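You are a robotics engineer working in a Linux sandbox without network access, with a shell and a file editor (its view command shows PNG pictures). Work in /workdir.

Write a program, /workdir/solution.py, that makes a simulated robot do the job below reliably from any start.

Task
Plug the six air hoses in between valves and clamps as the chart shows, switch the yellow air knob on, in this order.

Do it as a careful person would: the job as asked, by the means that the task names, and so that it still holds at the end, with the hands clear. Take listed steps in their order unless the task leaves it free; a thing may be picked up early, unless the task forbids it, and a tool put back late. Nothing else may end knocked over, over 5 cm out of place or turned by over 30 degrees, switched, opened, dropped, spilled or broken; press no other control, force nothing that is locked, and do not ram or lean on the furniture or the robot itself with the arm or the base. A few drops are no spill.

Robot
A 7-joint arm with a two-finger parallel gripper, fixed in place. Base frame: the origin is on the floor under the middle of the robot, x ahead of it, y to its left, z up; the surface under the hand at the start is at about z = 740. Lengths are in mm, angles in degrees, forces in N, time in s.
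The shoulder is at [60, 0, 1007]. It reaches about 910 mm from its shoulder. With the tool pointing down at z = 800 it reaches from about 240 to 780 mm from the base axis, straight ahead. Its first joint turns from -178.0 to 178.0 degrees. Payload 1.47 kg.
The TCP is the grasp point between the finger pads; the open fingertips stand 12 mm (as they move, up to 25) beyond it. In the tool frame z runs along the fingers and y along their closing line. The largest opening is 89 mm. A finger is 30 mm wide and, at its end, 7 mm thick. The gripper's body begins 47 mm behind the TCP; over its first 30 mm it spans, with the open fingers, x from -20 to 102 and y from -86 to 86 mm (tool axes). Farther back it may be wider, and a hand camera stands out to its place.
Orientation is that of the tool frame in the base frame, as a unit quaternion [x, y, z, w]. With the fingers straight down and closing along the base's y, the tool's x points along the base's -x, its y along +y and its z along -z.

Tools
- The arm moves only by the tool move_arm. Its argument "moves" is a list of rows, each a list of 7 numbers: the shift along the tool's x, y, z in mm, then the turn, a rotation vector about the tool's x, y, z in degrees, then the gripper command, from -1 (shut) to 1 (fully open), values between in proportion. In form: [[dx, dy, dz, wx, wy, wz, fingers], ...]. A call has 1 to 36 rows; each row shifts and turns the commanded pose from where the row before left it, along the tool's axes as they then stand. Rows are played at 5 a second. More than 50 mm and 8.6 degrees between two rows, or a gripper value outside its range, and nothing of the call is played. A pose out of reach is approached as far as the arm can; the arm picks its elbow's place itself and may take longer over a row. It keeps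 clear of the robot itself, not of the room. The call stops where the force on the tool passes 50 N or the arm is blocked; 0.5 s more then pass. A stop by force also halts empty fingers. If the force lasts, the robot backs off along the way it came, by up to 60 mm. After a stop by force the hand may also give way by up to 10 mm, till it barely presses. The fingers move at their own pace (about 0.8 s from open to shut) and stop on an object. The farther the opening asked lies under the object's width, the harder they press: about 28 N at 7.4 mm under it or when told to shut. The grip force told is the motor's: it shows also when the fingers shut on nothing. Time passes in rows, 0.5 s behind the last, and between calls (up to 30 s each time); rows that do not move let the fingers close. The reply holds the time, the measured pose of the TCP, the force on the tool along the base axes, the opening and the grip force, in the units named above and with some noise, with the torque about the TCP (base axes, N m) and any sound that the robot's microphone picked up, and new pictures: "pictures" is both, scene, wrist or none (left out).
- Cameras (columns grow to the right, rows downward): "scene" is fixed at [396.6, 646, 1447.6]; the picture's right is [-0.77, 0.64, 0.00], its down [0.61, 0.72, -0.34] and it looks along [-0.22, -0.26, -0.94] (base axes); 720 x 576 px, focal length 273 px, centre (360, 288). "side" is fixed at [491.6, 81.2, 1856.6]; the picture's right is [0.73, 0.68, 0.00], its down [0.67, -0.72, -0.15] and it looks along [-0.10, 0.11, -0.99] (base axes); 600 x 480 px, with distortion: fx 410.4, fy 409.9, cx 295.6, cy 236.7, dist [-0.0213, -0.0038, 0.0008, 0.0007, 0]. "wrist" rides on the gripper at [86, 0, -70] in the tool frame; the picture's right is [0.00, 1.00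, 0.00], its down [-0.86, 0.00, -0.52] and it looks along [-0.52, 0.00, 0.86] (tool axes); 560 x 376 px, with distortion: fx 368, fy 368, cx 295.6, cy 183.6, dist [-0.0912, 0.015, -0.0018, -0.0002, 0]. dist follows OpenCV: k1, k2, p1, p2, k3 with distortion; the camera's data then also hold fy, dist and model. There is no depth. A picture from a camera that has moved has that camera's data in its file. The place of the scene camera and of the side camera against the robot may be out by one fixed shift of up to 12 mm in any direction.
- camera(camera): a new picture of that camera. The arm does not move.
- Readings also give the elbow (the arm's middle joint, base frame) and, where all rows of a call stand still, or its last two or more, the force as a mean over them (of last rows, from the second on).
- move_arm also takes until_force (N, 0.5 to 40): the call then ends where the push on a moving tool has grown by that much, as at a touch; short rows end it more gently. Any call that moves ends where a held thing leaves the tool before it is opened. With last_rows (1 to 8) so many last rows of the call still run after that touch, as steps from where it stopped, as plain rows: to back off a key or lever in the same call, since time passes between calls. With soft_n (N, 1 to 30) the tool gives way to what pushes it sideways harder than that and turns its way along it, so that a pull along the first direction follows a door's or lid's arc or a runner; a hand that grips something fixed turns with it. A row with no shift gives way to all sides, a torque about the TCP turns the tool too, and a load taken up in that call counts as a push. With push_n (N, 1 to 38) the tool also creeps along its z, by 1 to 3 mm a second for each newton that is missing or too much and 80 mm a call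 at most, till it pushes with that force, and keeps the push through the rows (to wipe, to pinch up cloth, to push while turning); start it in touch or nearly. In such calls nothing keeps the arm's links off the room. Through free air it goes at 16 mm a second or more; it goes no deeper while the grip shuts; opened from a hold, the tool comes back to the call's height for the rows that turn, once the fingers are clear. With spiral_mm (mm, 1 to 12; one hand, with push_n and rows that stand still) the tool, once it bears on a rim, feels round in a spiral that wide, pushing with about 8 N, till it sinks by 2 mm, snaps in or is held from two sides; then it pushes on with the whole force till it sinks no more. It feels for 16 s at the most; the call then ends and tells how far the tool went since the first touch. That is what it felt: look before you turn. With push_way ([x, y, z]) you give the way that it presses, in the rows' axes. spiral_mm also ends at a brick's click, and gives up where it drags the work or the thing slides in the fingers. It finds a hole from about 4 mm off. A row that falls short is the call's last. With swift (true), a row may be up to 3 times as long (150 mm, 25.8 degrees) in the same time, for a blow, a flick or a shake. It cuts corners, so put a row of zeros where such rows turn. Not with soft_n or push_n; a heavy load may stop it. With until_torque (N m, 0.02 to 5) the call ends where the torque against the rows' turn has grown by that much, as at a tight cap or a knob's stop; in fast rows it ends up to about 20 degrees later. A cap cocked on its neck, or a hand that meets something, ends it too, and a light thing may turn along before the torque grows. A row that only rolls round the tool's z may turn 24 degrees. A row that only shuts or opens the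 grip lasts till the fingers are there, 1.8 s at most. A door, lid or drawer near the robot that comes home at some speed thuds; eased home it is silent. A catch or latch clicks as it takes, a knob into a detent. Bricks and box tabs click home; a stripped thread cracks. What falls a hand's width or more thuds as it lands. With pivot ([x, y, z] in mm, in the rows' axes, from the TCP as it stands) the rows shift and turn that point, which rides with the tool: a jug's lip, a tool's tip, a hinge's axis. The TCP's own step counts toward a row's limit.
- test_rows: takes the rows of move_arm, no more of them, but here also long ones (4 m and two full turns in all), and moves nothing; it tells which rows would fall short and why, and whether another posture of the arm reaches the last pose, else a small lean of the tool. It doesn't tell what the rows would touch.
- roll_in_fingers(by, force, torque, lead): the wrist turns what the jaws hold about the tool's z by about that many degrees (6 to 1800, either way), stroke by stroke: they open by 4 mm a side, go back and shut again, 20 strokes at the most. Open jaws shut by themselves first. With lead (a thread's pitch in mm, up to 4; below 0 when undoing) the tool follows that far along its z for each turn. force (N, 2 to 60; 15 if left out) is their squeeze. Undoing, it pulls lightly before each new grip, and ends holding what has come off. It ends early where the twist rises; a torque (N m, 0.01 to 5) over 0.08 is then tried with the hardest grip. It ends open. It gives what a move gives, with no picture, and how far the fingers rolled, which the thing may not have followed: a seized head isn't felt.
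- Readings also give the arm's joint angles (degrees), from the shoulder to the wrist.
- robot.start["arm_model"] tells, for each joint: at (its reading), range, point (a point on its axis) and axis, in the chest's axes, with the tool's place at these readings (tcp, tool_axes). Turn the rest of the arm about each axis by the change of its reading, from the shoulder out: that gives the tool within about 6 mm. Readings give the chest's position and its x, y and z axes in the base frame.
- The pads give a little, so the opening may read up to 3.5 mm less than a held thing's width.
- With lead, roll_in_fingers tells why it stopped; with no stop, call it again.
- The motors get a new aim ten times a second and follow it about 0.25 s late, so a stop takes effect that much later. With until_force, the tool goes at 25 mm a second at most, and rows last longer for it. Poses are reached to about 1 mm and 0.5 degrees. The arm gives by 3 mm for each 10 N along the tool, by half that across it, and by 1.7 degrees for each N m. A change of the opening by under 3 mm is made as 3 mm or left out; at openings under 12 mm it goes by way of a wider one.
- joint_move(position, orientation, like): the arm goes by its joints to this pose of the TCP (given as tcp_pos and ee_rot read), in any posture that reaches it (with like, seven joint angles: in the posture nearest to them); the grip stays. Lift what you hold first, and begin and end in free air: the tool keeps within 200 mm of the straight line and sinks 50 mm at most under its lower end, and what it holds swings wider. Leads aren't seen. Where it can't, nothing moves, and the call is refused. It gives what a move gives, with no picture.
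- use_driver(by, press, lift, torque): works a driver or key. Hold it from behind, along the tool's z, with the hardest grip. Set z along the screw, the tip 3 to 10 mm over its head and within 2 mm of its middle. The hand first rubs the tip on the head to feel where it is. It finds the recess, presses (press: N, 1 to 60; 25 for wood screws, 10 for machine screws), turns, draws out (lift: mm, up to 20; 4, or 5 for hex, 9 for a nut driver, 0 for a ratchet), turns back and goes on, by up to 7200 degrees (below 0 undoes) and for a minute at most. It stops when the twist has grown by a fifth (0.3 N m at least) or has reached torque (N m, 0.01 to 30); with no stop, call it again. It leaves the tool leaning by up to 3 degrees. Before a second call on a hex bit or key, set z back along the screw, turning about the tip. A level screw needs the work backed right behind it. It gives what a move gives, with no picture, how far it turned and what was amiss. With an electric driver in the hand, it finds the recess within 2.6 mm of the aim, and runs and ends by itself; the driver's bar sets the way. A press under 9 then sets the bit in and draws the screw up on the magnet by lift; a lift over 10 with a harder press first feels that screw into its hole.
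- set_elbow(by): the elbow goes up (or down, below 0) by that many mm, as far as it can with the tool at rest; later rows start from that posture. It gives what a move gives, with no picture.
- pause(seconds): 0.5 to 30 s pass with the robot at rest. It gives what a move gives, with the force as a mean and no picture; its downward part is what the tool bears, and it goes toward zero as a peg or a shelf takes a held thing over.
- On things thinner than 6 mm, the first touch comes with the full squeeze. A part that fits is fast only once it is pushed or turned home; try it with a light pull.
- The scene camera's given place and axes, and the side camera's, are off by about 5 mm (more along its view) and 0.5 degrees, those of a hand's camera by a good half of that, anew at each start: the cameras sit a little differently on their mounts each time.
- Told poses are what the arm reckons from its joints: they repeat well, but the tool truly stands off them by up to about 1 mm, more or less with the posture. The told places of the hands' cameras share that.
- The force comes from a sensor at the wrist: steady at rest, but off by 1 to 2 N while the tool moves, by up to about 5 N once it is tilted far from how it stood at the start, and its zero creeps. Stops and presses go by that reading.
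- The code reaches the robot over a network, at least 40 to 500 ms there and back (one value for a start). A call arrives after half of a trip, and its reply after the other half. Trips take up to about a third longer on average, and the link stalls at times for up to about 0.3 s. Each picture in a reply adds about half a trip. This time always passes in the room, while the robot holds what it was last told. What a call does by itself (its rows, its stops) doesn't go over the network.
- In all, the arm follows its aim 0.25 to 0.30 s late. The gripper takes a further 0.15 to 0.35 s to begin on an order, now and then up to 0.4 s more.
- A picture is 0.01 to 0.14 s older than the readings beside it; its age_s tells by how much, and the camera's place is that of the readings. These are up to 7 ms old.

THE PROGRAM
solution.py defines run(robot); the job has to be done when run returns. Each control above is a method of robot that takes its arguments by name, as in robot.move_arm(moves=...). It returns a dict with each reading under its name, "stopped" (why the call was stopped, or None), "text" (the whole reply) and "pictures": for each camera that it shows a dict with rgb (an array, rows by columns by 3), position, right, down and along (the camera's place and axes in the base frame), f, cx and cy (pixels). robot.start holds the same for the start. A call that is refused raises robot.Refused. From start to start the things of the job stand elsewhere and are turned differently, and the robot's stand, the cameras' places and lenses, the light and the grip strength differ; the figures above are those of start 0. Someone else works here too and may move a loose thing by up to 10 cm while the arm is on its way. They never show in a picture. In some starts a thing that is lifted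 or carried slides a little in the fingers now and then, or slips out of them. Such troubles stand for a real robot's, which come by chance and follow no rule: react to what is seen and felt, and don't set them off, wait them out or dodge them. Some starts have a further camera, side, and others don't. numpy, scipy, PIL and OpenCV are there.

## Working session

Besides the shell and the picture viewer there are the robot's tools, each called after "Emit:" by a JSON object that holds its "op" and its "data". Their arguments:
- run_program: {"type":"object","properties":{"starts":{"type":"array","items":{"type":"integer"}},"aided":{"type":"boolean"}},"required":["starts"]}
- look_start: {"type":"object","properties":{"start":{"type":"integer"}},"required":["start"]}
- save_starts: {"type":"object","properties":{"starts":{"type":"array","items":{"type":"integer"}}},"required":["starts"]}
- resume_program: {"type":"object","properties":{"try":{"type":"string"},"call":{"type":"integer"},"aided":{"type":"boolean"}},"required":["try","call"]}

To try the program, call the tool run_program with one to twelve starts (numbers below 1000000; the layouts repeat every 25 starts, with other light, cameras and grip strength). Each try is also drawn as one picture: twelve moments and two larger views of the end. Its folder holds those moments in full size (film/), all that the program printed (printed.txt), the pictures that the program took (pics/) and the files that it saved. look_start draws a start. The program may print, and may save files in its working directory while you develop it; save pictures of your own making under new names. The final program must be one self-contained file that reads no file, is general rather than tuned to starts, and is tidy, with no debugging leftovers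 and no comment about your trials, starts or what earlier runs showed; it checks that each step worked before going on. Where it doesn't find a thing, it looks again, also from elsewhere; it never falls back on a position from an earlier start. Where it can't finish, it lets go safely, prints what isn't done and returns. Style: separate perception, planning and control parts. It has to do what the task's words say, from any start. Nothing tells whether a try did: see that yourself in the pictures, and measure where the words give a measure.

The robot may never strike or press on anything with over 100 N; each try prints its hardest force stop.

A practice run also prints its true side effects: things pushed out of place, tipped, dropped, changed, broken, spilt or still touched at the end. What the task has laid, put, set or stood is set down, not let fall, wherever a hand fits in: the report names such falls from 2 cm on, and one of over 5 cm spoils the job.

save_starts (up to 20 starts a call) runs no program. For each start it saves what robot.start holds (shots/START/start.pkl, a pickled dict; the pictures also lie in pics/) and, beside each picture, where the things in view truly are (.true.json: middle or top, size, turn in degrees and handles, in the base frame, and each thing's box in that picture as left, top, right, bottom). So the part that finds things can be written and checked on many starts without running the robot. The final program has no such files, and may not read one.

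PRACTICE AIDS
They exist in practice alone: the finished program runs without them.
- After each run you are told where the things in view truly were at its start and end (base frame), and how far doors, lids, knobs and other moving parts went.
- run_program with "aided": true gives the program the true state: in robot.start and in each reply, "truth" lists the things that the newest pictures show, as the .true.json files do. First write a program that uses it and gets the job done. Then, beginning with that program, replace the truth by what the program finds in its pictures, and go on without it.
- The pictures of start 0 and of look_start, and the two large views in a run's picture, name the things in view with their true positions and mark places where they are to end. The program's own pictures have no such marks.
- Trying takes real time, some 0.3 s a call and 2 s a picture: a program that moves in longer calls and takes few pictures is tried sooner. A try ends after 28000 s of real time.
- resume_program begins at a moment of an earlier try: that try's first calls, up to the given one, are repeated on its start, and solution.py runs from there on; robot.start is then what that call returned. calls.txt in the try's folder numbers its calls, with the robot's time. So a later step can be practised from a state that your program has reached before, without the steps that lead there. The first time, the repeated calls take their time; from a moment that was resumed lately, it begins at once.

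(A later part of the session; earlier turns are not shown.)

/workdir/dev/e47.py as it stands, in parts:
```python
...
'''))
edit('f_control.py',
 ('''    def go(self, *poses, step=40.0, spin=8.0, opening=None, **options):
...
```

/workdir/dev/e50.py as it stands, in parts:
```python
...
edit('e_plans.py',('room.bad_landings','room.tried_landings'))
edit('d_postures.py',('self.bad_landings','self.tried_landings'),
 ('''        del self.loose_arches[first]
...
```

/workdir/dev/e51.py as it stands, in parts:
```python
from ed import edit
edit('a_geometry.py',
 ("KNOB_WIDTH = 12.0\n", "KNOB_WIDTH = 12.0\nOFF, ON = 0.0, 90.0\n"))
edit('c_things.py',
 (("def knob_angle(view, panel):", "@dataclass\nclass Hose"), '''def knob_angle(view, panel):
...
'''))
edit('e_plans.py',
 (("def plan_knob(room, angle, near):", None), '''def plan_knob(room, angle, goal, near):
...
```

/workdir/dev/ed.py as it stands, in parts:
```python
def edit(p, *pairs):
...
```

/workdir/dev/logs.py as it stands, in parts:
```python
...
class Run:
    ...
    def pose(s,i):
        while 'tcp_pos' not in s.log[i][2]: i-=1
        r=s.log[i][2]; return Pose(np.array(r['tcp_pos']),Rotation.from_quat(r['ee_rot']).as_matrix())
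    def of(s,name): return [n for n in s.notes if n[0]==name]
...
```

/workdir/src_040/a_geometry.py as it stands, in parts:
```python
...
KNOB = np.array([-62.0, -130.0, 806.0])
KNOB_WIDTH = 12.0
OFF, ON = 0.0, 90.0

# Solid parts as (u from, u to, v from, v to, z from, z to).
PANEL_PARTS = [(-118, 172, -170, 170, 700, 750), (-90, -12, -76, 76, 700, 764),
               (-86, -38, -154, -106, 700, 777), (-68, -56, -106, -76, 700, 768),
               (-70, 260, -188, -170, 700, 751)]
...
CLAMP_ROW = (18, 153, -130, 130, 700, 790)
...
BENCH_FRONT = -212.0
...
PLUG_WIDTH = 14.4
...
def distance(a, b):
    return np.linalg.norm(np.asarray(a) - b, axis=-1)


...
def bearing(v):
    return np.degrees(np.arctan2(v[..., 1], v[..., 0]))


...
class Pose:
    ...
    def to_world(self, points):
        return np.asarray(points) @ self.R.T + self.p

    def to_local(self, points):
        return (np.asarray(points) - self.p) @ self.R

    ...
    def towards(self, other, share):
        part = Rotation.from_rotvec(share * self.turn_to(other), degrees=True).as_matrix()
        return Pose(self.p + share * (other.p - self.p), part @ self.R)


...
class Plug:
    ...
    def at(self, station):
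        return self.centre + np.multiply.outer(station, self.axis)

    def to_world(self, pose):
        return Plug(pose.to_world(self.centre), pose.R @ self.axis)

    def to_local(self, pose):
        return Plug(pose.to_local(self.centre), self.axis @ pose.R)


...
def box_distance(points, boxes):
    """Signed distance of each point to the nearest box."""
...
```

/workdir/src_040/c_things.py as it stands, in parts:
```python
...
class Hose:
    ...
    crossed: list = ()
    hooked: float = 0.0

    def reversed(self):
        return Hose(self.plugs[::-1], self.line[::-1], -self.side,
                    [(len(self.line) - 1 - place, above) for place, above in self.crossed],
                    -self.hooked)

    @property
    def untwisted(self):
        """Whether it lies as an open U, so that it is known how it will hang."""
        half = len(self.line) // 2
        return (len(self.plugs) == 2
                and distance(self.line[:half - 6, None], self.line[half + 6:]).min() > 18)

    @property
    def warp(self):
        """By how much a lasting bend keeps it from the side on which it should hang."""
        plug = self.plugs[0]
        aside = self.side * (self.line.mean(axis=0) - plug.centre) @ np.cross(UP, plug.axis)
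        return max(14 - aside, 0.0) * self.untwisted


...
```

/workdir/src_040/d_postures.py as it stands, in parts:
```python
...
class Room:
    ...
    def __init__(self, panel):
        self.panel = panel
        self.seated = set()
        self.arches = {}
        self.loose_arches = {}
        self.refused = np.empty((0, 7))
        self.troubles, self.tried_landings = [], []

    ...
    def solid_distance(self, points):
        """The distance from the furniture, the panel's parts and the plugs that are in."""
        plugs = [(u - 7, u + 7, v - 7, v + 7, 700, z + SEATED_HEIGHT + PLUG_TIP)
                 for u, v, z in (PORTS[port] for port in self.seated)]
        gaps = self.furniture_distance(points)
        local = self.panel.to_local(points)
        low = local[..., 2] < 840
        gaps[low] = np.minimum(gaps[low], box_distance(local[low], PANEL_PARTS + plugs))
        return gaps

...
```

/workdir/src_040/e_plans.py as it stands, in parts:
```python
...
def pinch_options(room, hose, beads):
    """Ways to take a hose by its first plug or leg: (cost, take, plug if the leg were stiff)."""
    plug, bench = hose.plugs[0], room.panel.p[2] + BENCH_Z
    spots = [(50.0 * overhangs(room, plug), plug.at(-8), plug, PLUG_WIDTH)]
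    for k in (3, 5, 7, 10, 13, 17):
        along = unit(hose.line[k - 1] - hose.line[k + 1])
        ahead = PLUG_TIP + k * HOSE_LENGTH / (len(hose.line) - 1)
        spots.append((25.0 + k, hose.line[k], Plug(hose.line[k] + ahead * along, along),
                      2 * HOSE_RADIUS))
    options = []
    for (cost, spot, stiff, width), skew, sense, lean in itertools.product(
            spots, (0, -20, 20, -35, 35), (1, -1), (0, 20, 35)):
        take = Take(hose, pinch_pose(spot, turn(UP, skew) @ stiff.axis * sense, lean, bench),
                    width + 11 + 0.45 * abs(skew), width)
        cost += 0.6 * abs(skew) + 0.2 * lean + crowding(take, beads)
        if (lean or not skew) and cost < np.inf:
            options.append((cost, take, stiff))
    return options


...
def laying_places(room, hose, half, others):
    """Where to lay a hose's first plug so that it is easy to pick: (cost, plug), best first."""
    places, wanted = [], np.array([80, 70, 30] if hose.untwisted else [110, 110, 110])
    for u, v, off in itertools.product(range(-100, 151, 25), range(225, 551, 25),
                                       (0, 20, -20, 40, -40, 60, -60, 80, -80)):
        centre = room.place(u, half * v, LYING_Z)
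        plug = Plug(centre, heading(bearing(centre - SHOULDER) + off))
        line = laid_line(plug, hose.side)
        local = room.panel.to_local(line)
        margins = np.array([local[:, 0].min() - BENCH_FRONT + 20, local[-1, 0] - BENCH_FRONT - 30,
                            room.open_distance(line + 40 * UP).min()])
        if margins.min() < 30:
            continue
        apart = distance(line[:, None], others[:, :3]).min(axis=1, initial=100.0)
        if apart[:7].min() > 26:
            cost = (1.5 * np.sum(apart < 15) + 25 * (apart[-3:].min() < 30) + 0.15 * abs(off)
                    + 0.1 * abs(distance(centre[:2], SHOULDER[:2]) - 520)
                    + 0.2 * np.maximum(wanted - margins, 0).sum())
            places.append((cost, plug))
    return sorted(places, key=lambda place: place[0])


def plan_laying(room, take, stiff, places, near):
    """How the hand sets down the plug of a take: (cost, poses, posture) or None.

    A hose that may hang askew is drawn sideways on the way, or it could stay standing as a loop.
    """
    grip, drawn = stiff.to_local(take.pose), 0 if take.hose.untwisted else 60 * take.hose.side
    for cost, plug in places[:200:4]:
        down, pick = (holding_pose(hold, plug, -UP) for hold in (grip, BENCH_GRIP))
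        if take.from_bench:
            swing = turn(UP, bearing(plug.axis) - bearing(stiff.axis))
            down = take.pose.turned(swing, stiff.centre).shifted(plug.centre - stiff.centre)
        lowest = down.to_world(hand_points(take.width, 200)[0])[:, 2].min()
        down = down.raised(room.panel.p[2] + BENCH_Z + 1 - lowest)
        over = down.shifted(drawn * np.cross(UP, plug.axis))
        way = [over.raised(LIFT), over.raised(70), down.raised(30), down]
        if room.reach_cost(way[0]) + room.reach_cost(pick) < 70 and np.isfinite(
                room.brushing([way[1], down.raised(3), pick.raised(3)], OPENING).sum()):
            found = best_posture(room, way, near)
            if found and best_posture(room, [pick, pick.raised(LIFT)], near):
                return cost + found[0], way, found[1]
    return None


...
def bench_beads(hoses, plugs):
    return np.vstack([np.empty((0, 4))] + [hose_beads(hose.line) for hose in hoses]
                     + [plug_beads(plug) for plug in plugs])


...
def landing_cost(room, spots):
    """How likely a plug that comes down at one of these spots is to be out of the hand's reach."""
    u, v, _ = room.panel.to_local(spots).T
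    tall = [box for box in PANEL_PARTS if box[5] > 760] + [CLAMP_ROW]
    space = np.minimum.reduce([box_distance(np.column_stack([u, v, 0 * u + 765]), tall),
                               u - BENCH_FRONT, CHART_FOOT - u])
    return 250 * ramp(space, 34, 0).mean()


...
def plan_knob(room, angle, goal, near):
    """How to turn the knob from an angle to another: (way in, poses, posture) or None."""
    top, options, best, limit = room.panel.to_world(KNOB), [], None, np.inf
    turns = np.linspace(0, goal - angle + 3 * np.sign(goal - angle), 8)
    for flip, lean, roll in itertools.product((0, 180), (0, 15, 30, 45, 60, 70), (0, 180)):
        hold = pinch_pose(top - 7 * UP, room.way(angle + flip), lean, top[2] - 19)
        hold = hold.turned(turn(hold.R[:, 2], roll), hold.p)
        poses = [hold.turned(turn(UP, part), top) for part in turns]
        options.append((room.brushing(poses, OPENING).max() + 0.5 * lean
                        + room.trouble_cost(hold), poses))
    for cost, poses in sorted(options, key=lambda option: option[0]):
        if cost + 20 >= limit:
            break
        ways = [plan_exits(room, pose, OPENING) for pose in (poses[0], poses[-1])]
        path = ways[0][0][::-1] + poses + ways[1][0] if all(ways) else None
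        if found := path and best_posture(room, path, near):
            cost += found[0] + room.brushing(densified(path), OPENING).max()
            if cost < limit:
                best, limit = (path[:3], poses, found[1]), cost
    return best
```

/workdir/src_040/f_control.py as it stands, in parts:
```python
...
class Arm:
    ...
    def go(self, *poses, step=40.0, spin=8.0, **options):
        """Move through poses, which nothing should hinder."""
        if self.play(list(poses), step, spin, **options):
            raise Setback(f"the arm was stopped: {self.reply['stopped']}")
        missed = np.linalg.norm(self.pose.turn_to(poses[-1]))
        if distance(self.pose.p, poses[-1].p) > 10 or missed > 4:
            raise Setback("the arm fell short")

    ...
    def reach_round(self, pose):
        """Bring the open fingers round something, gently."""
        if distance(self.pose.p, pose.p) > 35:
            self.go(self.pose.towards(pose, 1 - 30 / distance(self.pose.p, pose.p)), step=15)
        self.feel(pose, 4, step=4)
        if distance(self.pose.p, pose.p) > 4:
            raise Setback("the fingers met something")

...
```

View /workdir/tmp/a.png

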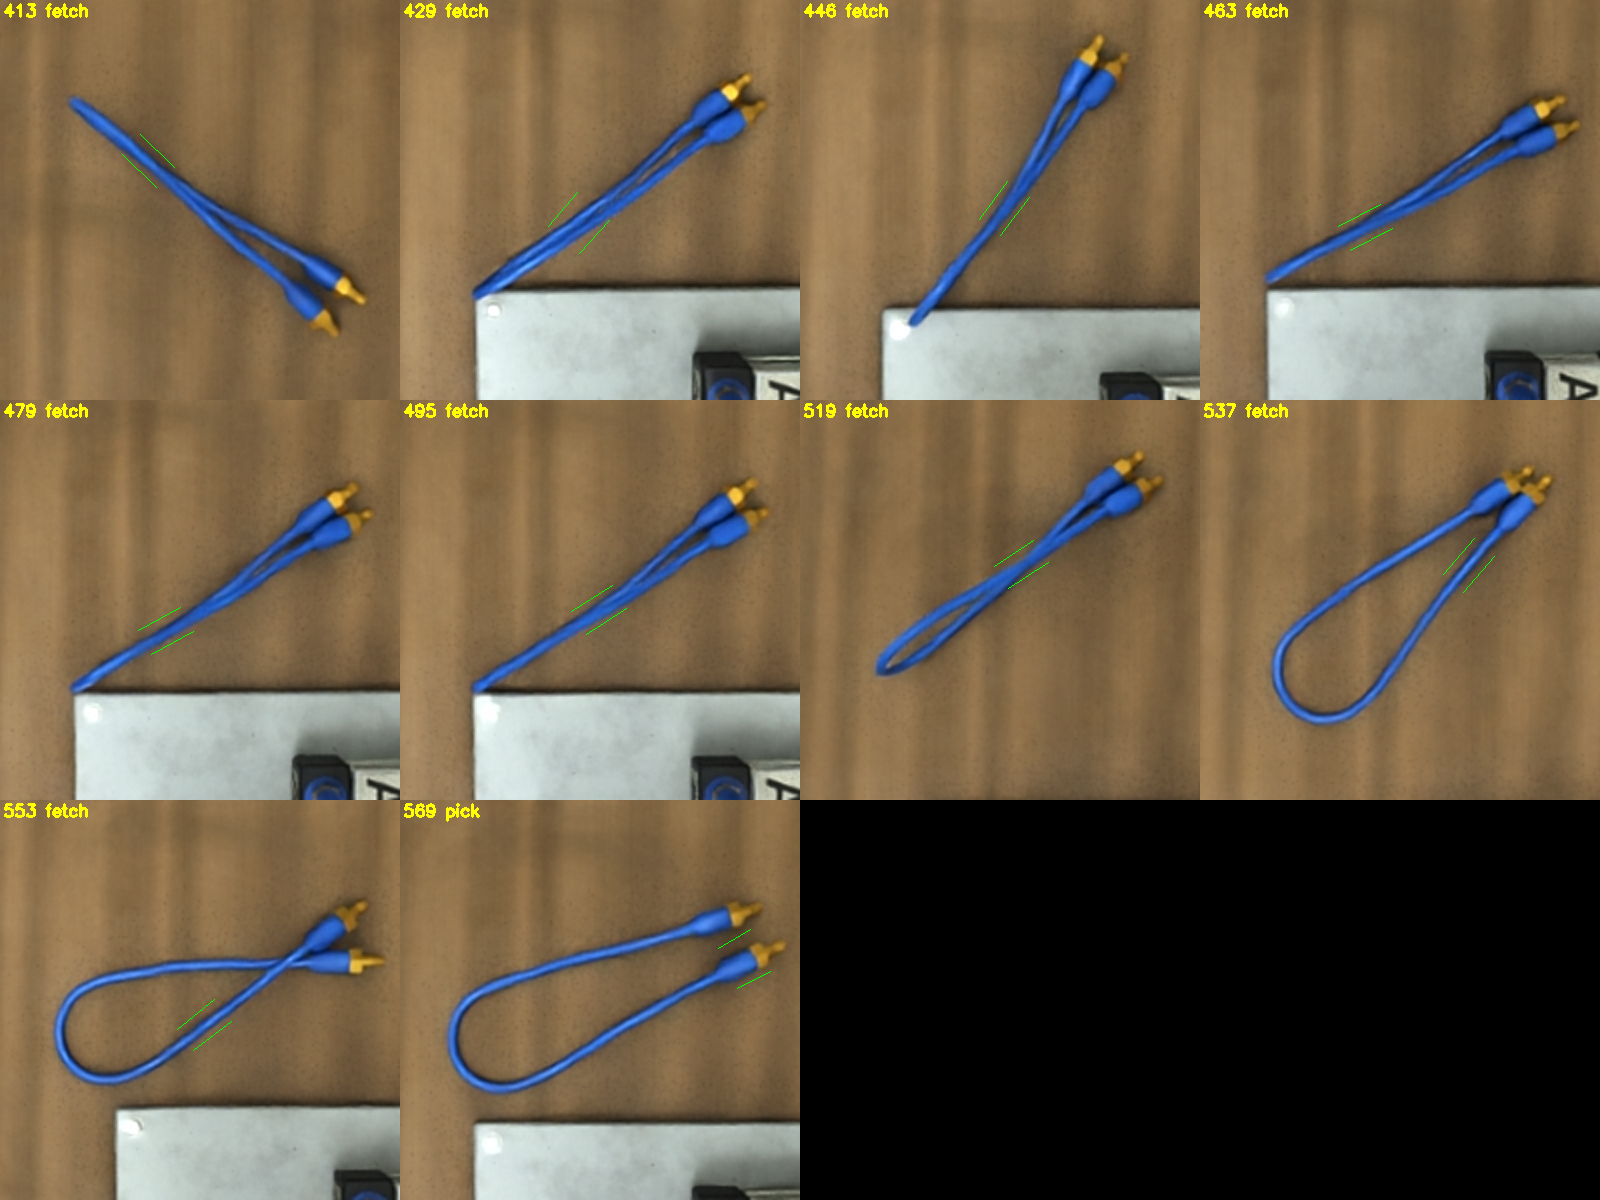

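```bash
cd /workdir/dev; cat > e53.py <<'EOF'
from ed import edit
edit('a_geometry.py',
 ("KNOB_WIDTH = 12.0\n", "KNOB_WIDTH = 12.0\nKNOB_PARTS = [(-79, -45, -147, -113, 700, 784), (-80, -44, -136, -124, 700, 806)]\n"))
edit('c_things.py',
 ('''    @property
    def warp(self):''', '''    @property
    def on_edge(self):
        """Whether its bend stands up, with one leg over the other."""
        return len(self.plugs) == 2 and distance(self.line, self.line[::-1])[12:-12].max() < 24

    @property
    def warp(self):'''))
edit('d_postures.py',
 ("        self.panel = panel\n        self.seated = set()", "        self.panel = panel\n        self.parts = PANEL_PARTS + KNOB_PARTS\n        self.seated = set()"),
 ("box_distance(local[low], PANEL_PARTS + plugs)", "box_distance(local[low], self.parts + plugs)"))
edit('e_plans.py',
 ("    for k in (3, 5, 7, 10, 13, 17):\n", "    for k in () if hose.on_edge else (3, 5, 7, 10, 13, 17):\n"),
 ('''    """Where to lay a hose's first plug so that it is easy to pick: (cost, plug), best first."""
''', '''    """Where to lay a hose's first plug so that it is easy to pick: (cost, plug), best first.

    A twisted hose may swing out straight as it comes down, and needs the bench under it for that.
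    """
'''),
 ('''                    + 0.2 * np.maximum(wanted - margins, 0).sum())
''', '''                    + 0.2 * np.maximum(wanted - margins, 0).sum())
            overhang = BENCH_FRONT + 215 - room.panel.to_local(plug.at(-140))[0]
            cost += 0 if hose.untwisted else 0.6 * max(overhang, 0) + 2 * max(overhang - 40, 0)
'''),
 ('''    A hose that may hang askew is drawn sideways on the way, or it could stay standing as a loop.
    """
    grip, drawn = stiff.to_local(take.pose), 0 if take.hose.untwisted else 60 * take.hose.side
''', '''    A hose that may hang askew is drawn sideways on the way, or its legs could stay together.
    """
    grip = stiff.to_local(take.pose)
    drawn = 0 if take.hose.untwisted and take.width == PLUG_WIDTH else 60 * take.hose.side
'''),
 ('''    top, options, best, limit = room.panel.to_world(KNOB), [], None, np.inf
''', '''    top, options, best, limit = room.panel.to_world(KNOB), [], None, np.inf
    room = copy.copy(room)
    room.parts = PANEL_PARTS
'''),
 ("lean, top[2] - 19)", "lean, top[2] - 17)"),
 ("    tall = [box for box in PANEL_PARTS if box[5] > 760] + [CLAMP_ROW]", "    tall = [box for box in room.parts if box[5] > 760] + [CLAMP_ROW]"))
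edit('f_control.py',
 ("            self.go(self.pose.towards(pose, 1 - 30 / distance(self.pose.p, pose.p)), step=15)\n",
  "            near = self.pose.towards(pose, 1 - 30 / distance(self.pose.p, pose.p))\n            self.go(near, step=15, until_force=10)\n"))
EOF
python3 e53.py; ./mk.sh tap.py
cat > t54.py <<'EOF'
from logs import *
ow=Counter()
for d in sorted(glob.glob('/workdir/runs/03[78]_*')+glob.glob('/workdir/runs/041_*')):
    name=d.split('/')[-1]; r=Run(name)
    for n in r.of('plan_fetch'):
        if n[3] is None: continue
        take,way,q=n[3]; room,options,beads,half,near=n[2]; h=take.hose
        if not take.from_bench or len(h.plugs)<2: continue
        if h.on_edge: print(name,n[1],'on edge'); continue
        if h.untwisted:
            if take.width<10: ow[name[:3]]+=1
            continue
        stiff=[s for c,t,s in options if distance(t.pose.p,take.pose.p)<1e-3 and np.allclose(t.pose.R,take.pose.R)][0]
        own = bench_beads([h], h.plugs); others = beads[distance(beads[:, None], own).min(axis=1) > 0.1]
        new=plan_laying(room,take,stiff,laying_places(room,h,half,others),near)
        def d(w):
            p=stiff.to_local(take.pose).to_world(w[-1]); return '%s %4.0f over %3.0f'%(r.P.to_local(p.centre)[:2].round().astype(int),bearing(p.axis@r.P.R),3-r.P.to_local(p.at(-140))[0])
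        print(name,n[1],d(way),'->',new and d(new[1])+' c%.0f'%new[0],flush=True)
print(ow)
EOF
python3 t54.py
```

```text
037_start40 288 on edge
037_start40 312 [  50 -400]  -35 over  67 -> [  50 -400]  -75 over -12 c63
037_start42 260 [   0 -325]   -9 over 141 -> [-100 -300] -136 over   3 c78
037_start42 460 [  50 -325]   -6 over  92 -> [-100 -300] -136 over   3 c66
037_start44 232 [  25 -250]   13 over 115 -> None
037_start44 411 [ -75 -400]  -66 over 136 -> [ -50 -350] -120 over -17 c47
037_start44 425 [  50 -275]  -28 over  76 -> [ 150 -275]  -24 over -19 c48
037_start44 496 on edge
037_start45 266 [ 100 -300]   -5 over  43 -> None
037_start45 282 [ 125 -375]  -47 over -27 -> [ 125 -375]  -47 over -27 c60
037_start45 297 [ 125 -375]  -47 over -27 -> [ 125 -375]  -47 over -27 c53
037_start45 380 [ 75 375]  -40 over  35 -> [ 25 425]   87 over -15 c73
037_start48 116 [ 25 375]   52 over  63 -> [125 375]  -52 over -36 c94
037_start52 83 [-25 400]  -46 over 126 -> [-100  375]  117 over  40 c126
037_start52 165 [-25 300]  -54 over 110 -> None
037_start52 192 [ 50 250]   18 over  86 -> [125 300]   40 over -15 c97
037_start56 46 [100 225]   16 over  37 -> [125 225]   16 over  13 c66
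037_start56 440 [ 50 250]   20 over  84 -> [ 50 375]   71 over  -2 c44
037_start56 530 [  50 -275]  -32 over  71 -> [  25 -375]  -81 over   0 c83
038_start63 348 [ 75 225]    7 over  67 -> [125 275]   30 over  -1 c53
038_start65 394 [ 75 250]   22 over  58 -> [100 325]   47 over  -2 c56
038_start65 477 [-100 -350] -120 over  33 -> [  75 -275]   55 over   9 c61
038_start66 376 [-25 225]  -36 over 141 -> [ 25 375]   74 over  17 c94
038_start69 264 [  25 -225]   15 over 113 -> None
038_start69 452 [  50 -225]   16 over  87 -> [  50 -375]  -76 over -13 c82
038_start70 323 [ -75 -325] -138 over -26 -> [-100 -325] -140 over  -4 c89
038_start70 338 [   0 -225]   14 over 139 -> [  50 -375]  -92 over -51 c91
038_start70 412 [  0 525]   39 over 112 -> [ 50 500]   73 over  -7 c71
038_start70 547 [  75 -275]  -25 over  55 -> [  50 -375]  -72 over  -3 c57
038_start77 85 [-25 450]  -42 over 132 -> [-100  375]  117 over  40 c128
038_start77 139 [ 75 250]   18 over  61 -> [125 300]   41 over -16 c62
038_start77 192 [ 50 225]   16 over  87 -> [ 50 375]   89 over -45 c95
038_start81 453 [   0 -225]   29 over 125 -> [  25 -400] -122 over -97 c90
041_start75 449 [ 75 225]   11 over  65 -> [ 75 350]   62 over  -6 c44
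041_start75 545 on edge
041_start75 562 on edge
041_start75 578 on edge
041_start75 598 on edge
041_start75 618 on edge
041_start75 634 on edge
041_start75 653 on edge
041_start75 674 [  50 -275]  -34 over  69 -> [  25 -375]  -81 over  -1 c62
041_start75 691 [  50 -300]  -15 over  88 -> None
041_start75 708 [ -75 -400]  -69 over 129 -> None
041_start78 511 [  50 -300]  -38 over  64 -> [ 125 -275]  -32 over  -4 c75
041_start79 324 [ -75 -400]  -68 over 129 -> None
041_start79 345 [ -50 -425]  -48 over 146 -> None
041_start79 523 [ -75 -400]  -68 over 129 -> [  25 -400]  -83 over  -4 c73
041_start82 117 [-100  400]   83 over 120 -> [ 50 350]  -49 over  45 c89
041_start83 413 on edge
041_start83 429 on edge
041_start83 446 on edge
041_start83 463 on edge
041_start83 479 on edge
041_start83 495 on edge
041_start83 519 on edge
041_start83 553 [ 50 275]   32 over  72 -> [125 275]   28 over   1 c51
041_start84 534 [ -25 -225]   53 over 113 -> [   0 -375]  -99 over -19 c102
041_start84 550 [  50 -225]   16 over  88 -> [  50 -375]  -76 over -14 c89
041_start91 382 [-50 250]  -53 over 137 -> [ 25 400]  116 over -82 c91
041_start91 516 [   0 -400]  -38 over 114 -> None
041_start95 304 [   0 -225]   34 over 119 -> None
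041_start95 321 [ 100 -350]  -27 over  28 -> [ 100 -350]  -27 over  28 c99
041_start95 417 [ 50 450]   29 over  76 -> [-25 550]  103 over  -2 c67
Counter({'037': 13, '041': 9, '038': 7})
```

```bash
cd /workdir/src; wc -l *; grep -n "def laying_places" -A75 e_plans.py
```

```text
   299 a_geometry.py
   194 b_views.py
   431 c_things.py
   363 d_postures.py
   549 e_plans.py
   240 f_control.py
   486 g_job.py
  2562 total
182:def laying_places(room, hose, half, others):
183-    """Where to lay a hose's first plug so that it is easy to pick: (cost, plug), best first.
184-
185-    A twisted hose may swing out straight as it comes down, and needs the bench under it for that.
186-    """
187-    places, wanted = [], np.array([80, 70, 30] if hose.untwisted else [110, 110, 110])
188-    for u, v, off in itertools.product(range(-100, 151, 25), range(225, 551, 25),
189-                                       (0, 20, -20, 40, -40, 60, -60, 80, -80)):
190-        centre = room.place(u, half * v, LYING_Z)
191-        plug = Plug(centre, heading(bearing(centre - SHOULDER) + off))
192-        line = laid_line(plug, hose.side)
193-        local = room.panel.to_local(line)
194-        margins = np.array([local[:, 0].min() - BENCH_FRONT + 20, local[-1, 0] - BENCH_FRONT - 30,
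195-                            room.open_distance(line + 40 * UP).min()])
196-        if margins.min() < 30:
197-            continue
198-        apart = distance(line[:, None], others[:, :3]).min(axis=1, initial=100.0)
199-        if apart[:7].min() > 26:
200-            cost = (1.5 * np.sum(apart < 15) + 25 * (apart[-3:].min() < 30) + 0.15 * abs(off)
201-                    + 0.1 * abs(distance(centre[:2], SHOULDER[:2]) - 520)
202-                    + 0.2 * np.maximum(wanted - margins, 0).sum())
203-            overhang = BENCH_FRONT + 215 - room.panel.to_local(plug.at(-140))[0]
204-            cost += 0 if hose.untwisted else 0.6 * max(overhang, 0) + 2 * max(overhang - 40, 0)
205-            places.append((cost, plug))
206-    return sorted(places, key=lambda place: place[0])
207-
208-
209-def plan_laying(room, take, stiff, places, near):
210-    """How the hand sets down the plug of a take: (cost, poses, posture) or None.
211-
212-    A hose that may hang askew is drawn sideways on the way, or its legs could stay together.
213-    """
214-    grip = stiff.to_local(take.pose)
215-    drawn = 0 if take.hose.untwisted and take.width == PLUG_WIDTH else 60 * take.hose.side
216-    for cost, plug in places[:200:4]:
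217-        down, pick = (holding_pose(hold, plug, -UP) for hold in (grip, BENCH_GRIP))
218-        if take.from_bench:
219-            swing = turn(UP, bearing(plug.axis) - bearing(stiff.axis))
220-            down = take.pose.turned(swing, stiff.centre).shifted(plug.centre - stiff.centre)
221-        lowest = down.to_world(hand_points(take.width, 200)[0])[:, 2].min()
222-        down = down.raised(room.panel.p[2] + BENCH_Z + 1 - lowest)
223-        over = down.shifted(drawn * np.cross(UP, plug.axis))
224-        way = [over.raised(LIFT), over.raised(70), down.raised(30), down]
225-        if room.reach_cost(way[0]) + room.reach_cost(pick) < 70 and np.isfinite(
226-                room.brushing([way[1], down.raised(3), pick.raised(3)], OPENING).sum()):
227-            found = best_posture(room, way, near)
228-            if found and best_posture(room, [pick, pick.raised(LIFT)], near):
229-                return cost + found[0], way, found[1]
230-    return None
231-
232-
233-def plan_fetch(room, options, beads, half, near):
234-    """The best of some (cost, take, plug) to lay a hose ready on one half of the bench.
235-
236-    Returns the take, and the poses and the posture for laying it down; or None.
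237-    """
238-    plans, places = [], {}
239-    for cost, take, stiff in sorted(options, key=lambda option: option[0]):
240-        if plans and (len(plans) > 3 or cost > min(plan[0] for plan in plans) - 30):
241-            break
242-        lift = plan_lift(room, take, near)
243-        if lift is None:
244-            continue
245-        if id(take.hose) not in places:
246-            own = bench_beads([take.hose], take.hose.plugs)
247-            others = beads[distance(beads[:, None], own).min(axis=1) > 0.1]
248-            places[id(take.hose)] = laying_places(room, take.hose, half, others)
249-        laying = plan_laying(room, take, stiff, places[id(take.hose)], lift[1])
250-        if laying:
251-            plans.append((cost + lift[0] + laying[0], take, *laying[1:]))
252-    return min(plans, key=lambda plan: plan[0])[1:] if plans else None
253-
254-
255-def plan_nudge(room, hose, sense, near):
256-    """How the shut fingers push over a hose that stands on edge: (poses, posture) or None."""
257-    along, options = hose.plugs[0].axis, []
```

```bash
cd /workdir/dev; cat t54.py; cat mk.sh; cat ed.py; ls
```

```text
from logs import *
ow=Counter()
for d in sorted(glob.glob('/workdir/runs/03[78]_*')+glob.glob('/workdir/runs/041_*')):
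    name=d.split('/')[-1]; r=Run(name)
    for n in r.of('plan_fetch'):
        if n[3] is None: continue
        take,way,q=n[3]; room,options,beads,half,near=n[2]; h=take.hose
        if not take.from_bench or len(h.plugs)<2: continue
        if h.on_edge: print(name,n[1],'on edge'); continue
        if h.untwisted:
            if take.width<10: ow[name[:3]]+=1
            continue
        stiff=[s for c,t,s in options if distance(t.pose.p,take.pose.p)<1e-3 and np.allclose(t.pose.R,take.pose.R)][0]
        own = bench_beads([h], h.plugs); others = beads[distance(beads[:, None], own).min(axis=1) > 0.1]
        new=plan_laying(room,take,stiff,laying_places(room,h,half,others),near)
        def d(w):
            p=stiff.to_local(take.pose).to_world(w[-1]); return '%s %4.0f over %3.0f'%(r.P.to_local(p.centre)[:2].round().astype(int),bearing(p.axis@r.P.R),3-r.P.to_local(p.at(-140))[0])
        print(name,n[1],d(way),'->',new and d(new[1])+' c%.0f'%new[0],flush=True)
print(ow)
#!/bin/bash
# mk.sh extra...  -> solution.py from the parts in src plus extras from dev
cd /workdir/dev; cat ../src/[a-g]_*.py > lib.py; cat lib.py "$@" > /workdir/solution.py; python3 -m py_compile /workdir/solution.py
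def edit(p, *pairs):
    p='/workdir/src/'+p if '/' not in p else p
    s=open(p).read()
    for a,b in pairs:
        if isinstance(a,tuple):
            i=s.index(a[0]); j=s.index(a[1],i) if a[1] else len(s); s=s[:i]+b+s[j:]
        else:
            assert s.count(a)==1,(p,a,s.count(a)); s=s.replace(a,b)
    open(p,'w').write(s)
arch.py
arch2.py
arch3.py
base.py
boxes.py
calib.py
coarse.pkl
coarse.py
ctx.py
e1.py
e2.py
e3.py
e4.py
e40.py
e41.py
e42.py
e43.py
e44.py
e45.py
e46.py
e47.py
e48.py
e49.py
e50.py
e51.py
e52.py
e53.py
ed.py
ex.py
fake.py
feas.py
grid.py
grip.py
kin.py
kinl.py
lib.py
logs.py
m.py
mk.sh
mont.py
mont2.py
off0.pkl
p1.py
p2.py
p3.py
prof.py
rect.py
resume.py
show.py
stats.py
survey.py
t1.py
t10.py
t11.py
t12.py
t13.py
t14.py
t15.py
t16.py
t17.py
t18.py
t19.py
t2.py
t20.py
t21.py
t22.py
t23.py
t24.py
t25.py
t26.py
t27.py
t28.py
t29.py
t3.py
t30.py
t31.py
t32.py
t33.py
t34.py
t35.py
t36.py
t37.py
t38.py
t39.py
t4.py
t40.py
t41.py
t42.py
t43.py
t44.py
t45.py
t46.py
t47.py
t48.py
t49.py
t5.py
t50.py
t51.py
t52.py
t53.py
t54.py
t6.py
t7.py
t8.py
t9.py
tap.py
tri.py
unused.py
x1.py
x10.py
x11.py
x12.py
x13.py
x14.py
x2.py
x3.py
x4.py
x5.py
x6.py
x7.py
x8.py
x9.py
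```

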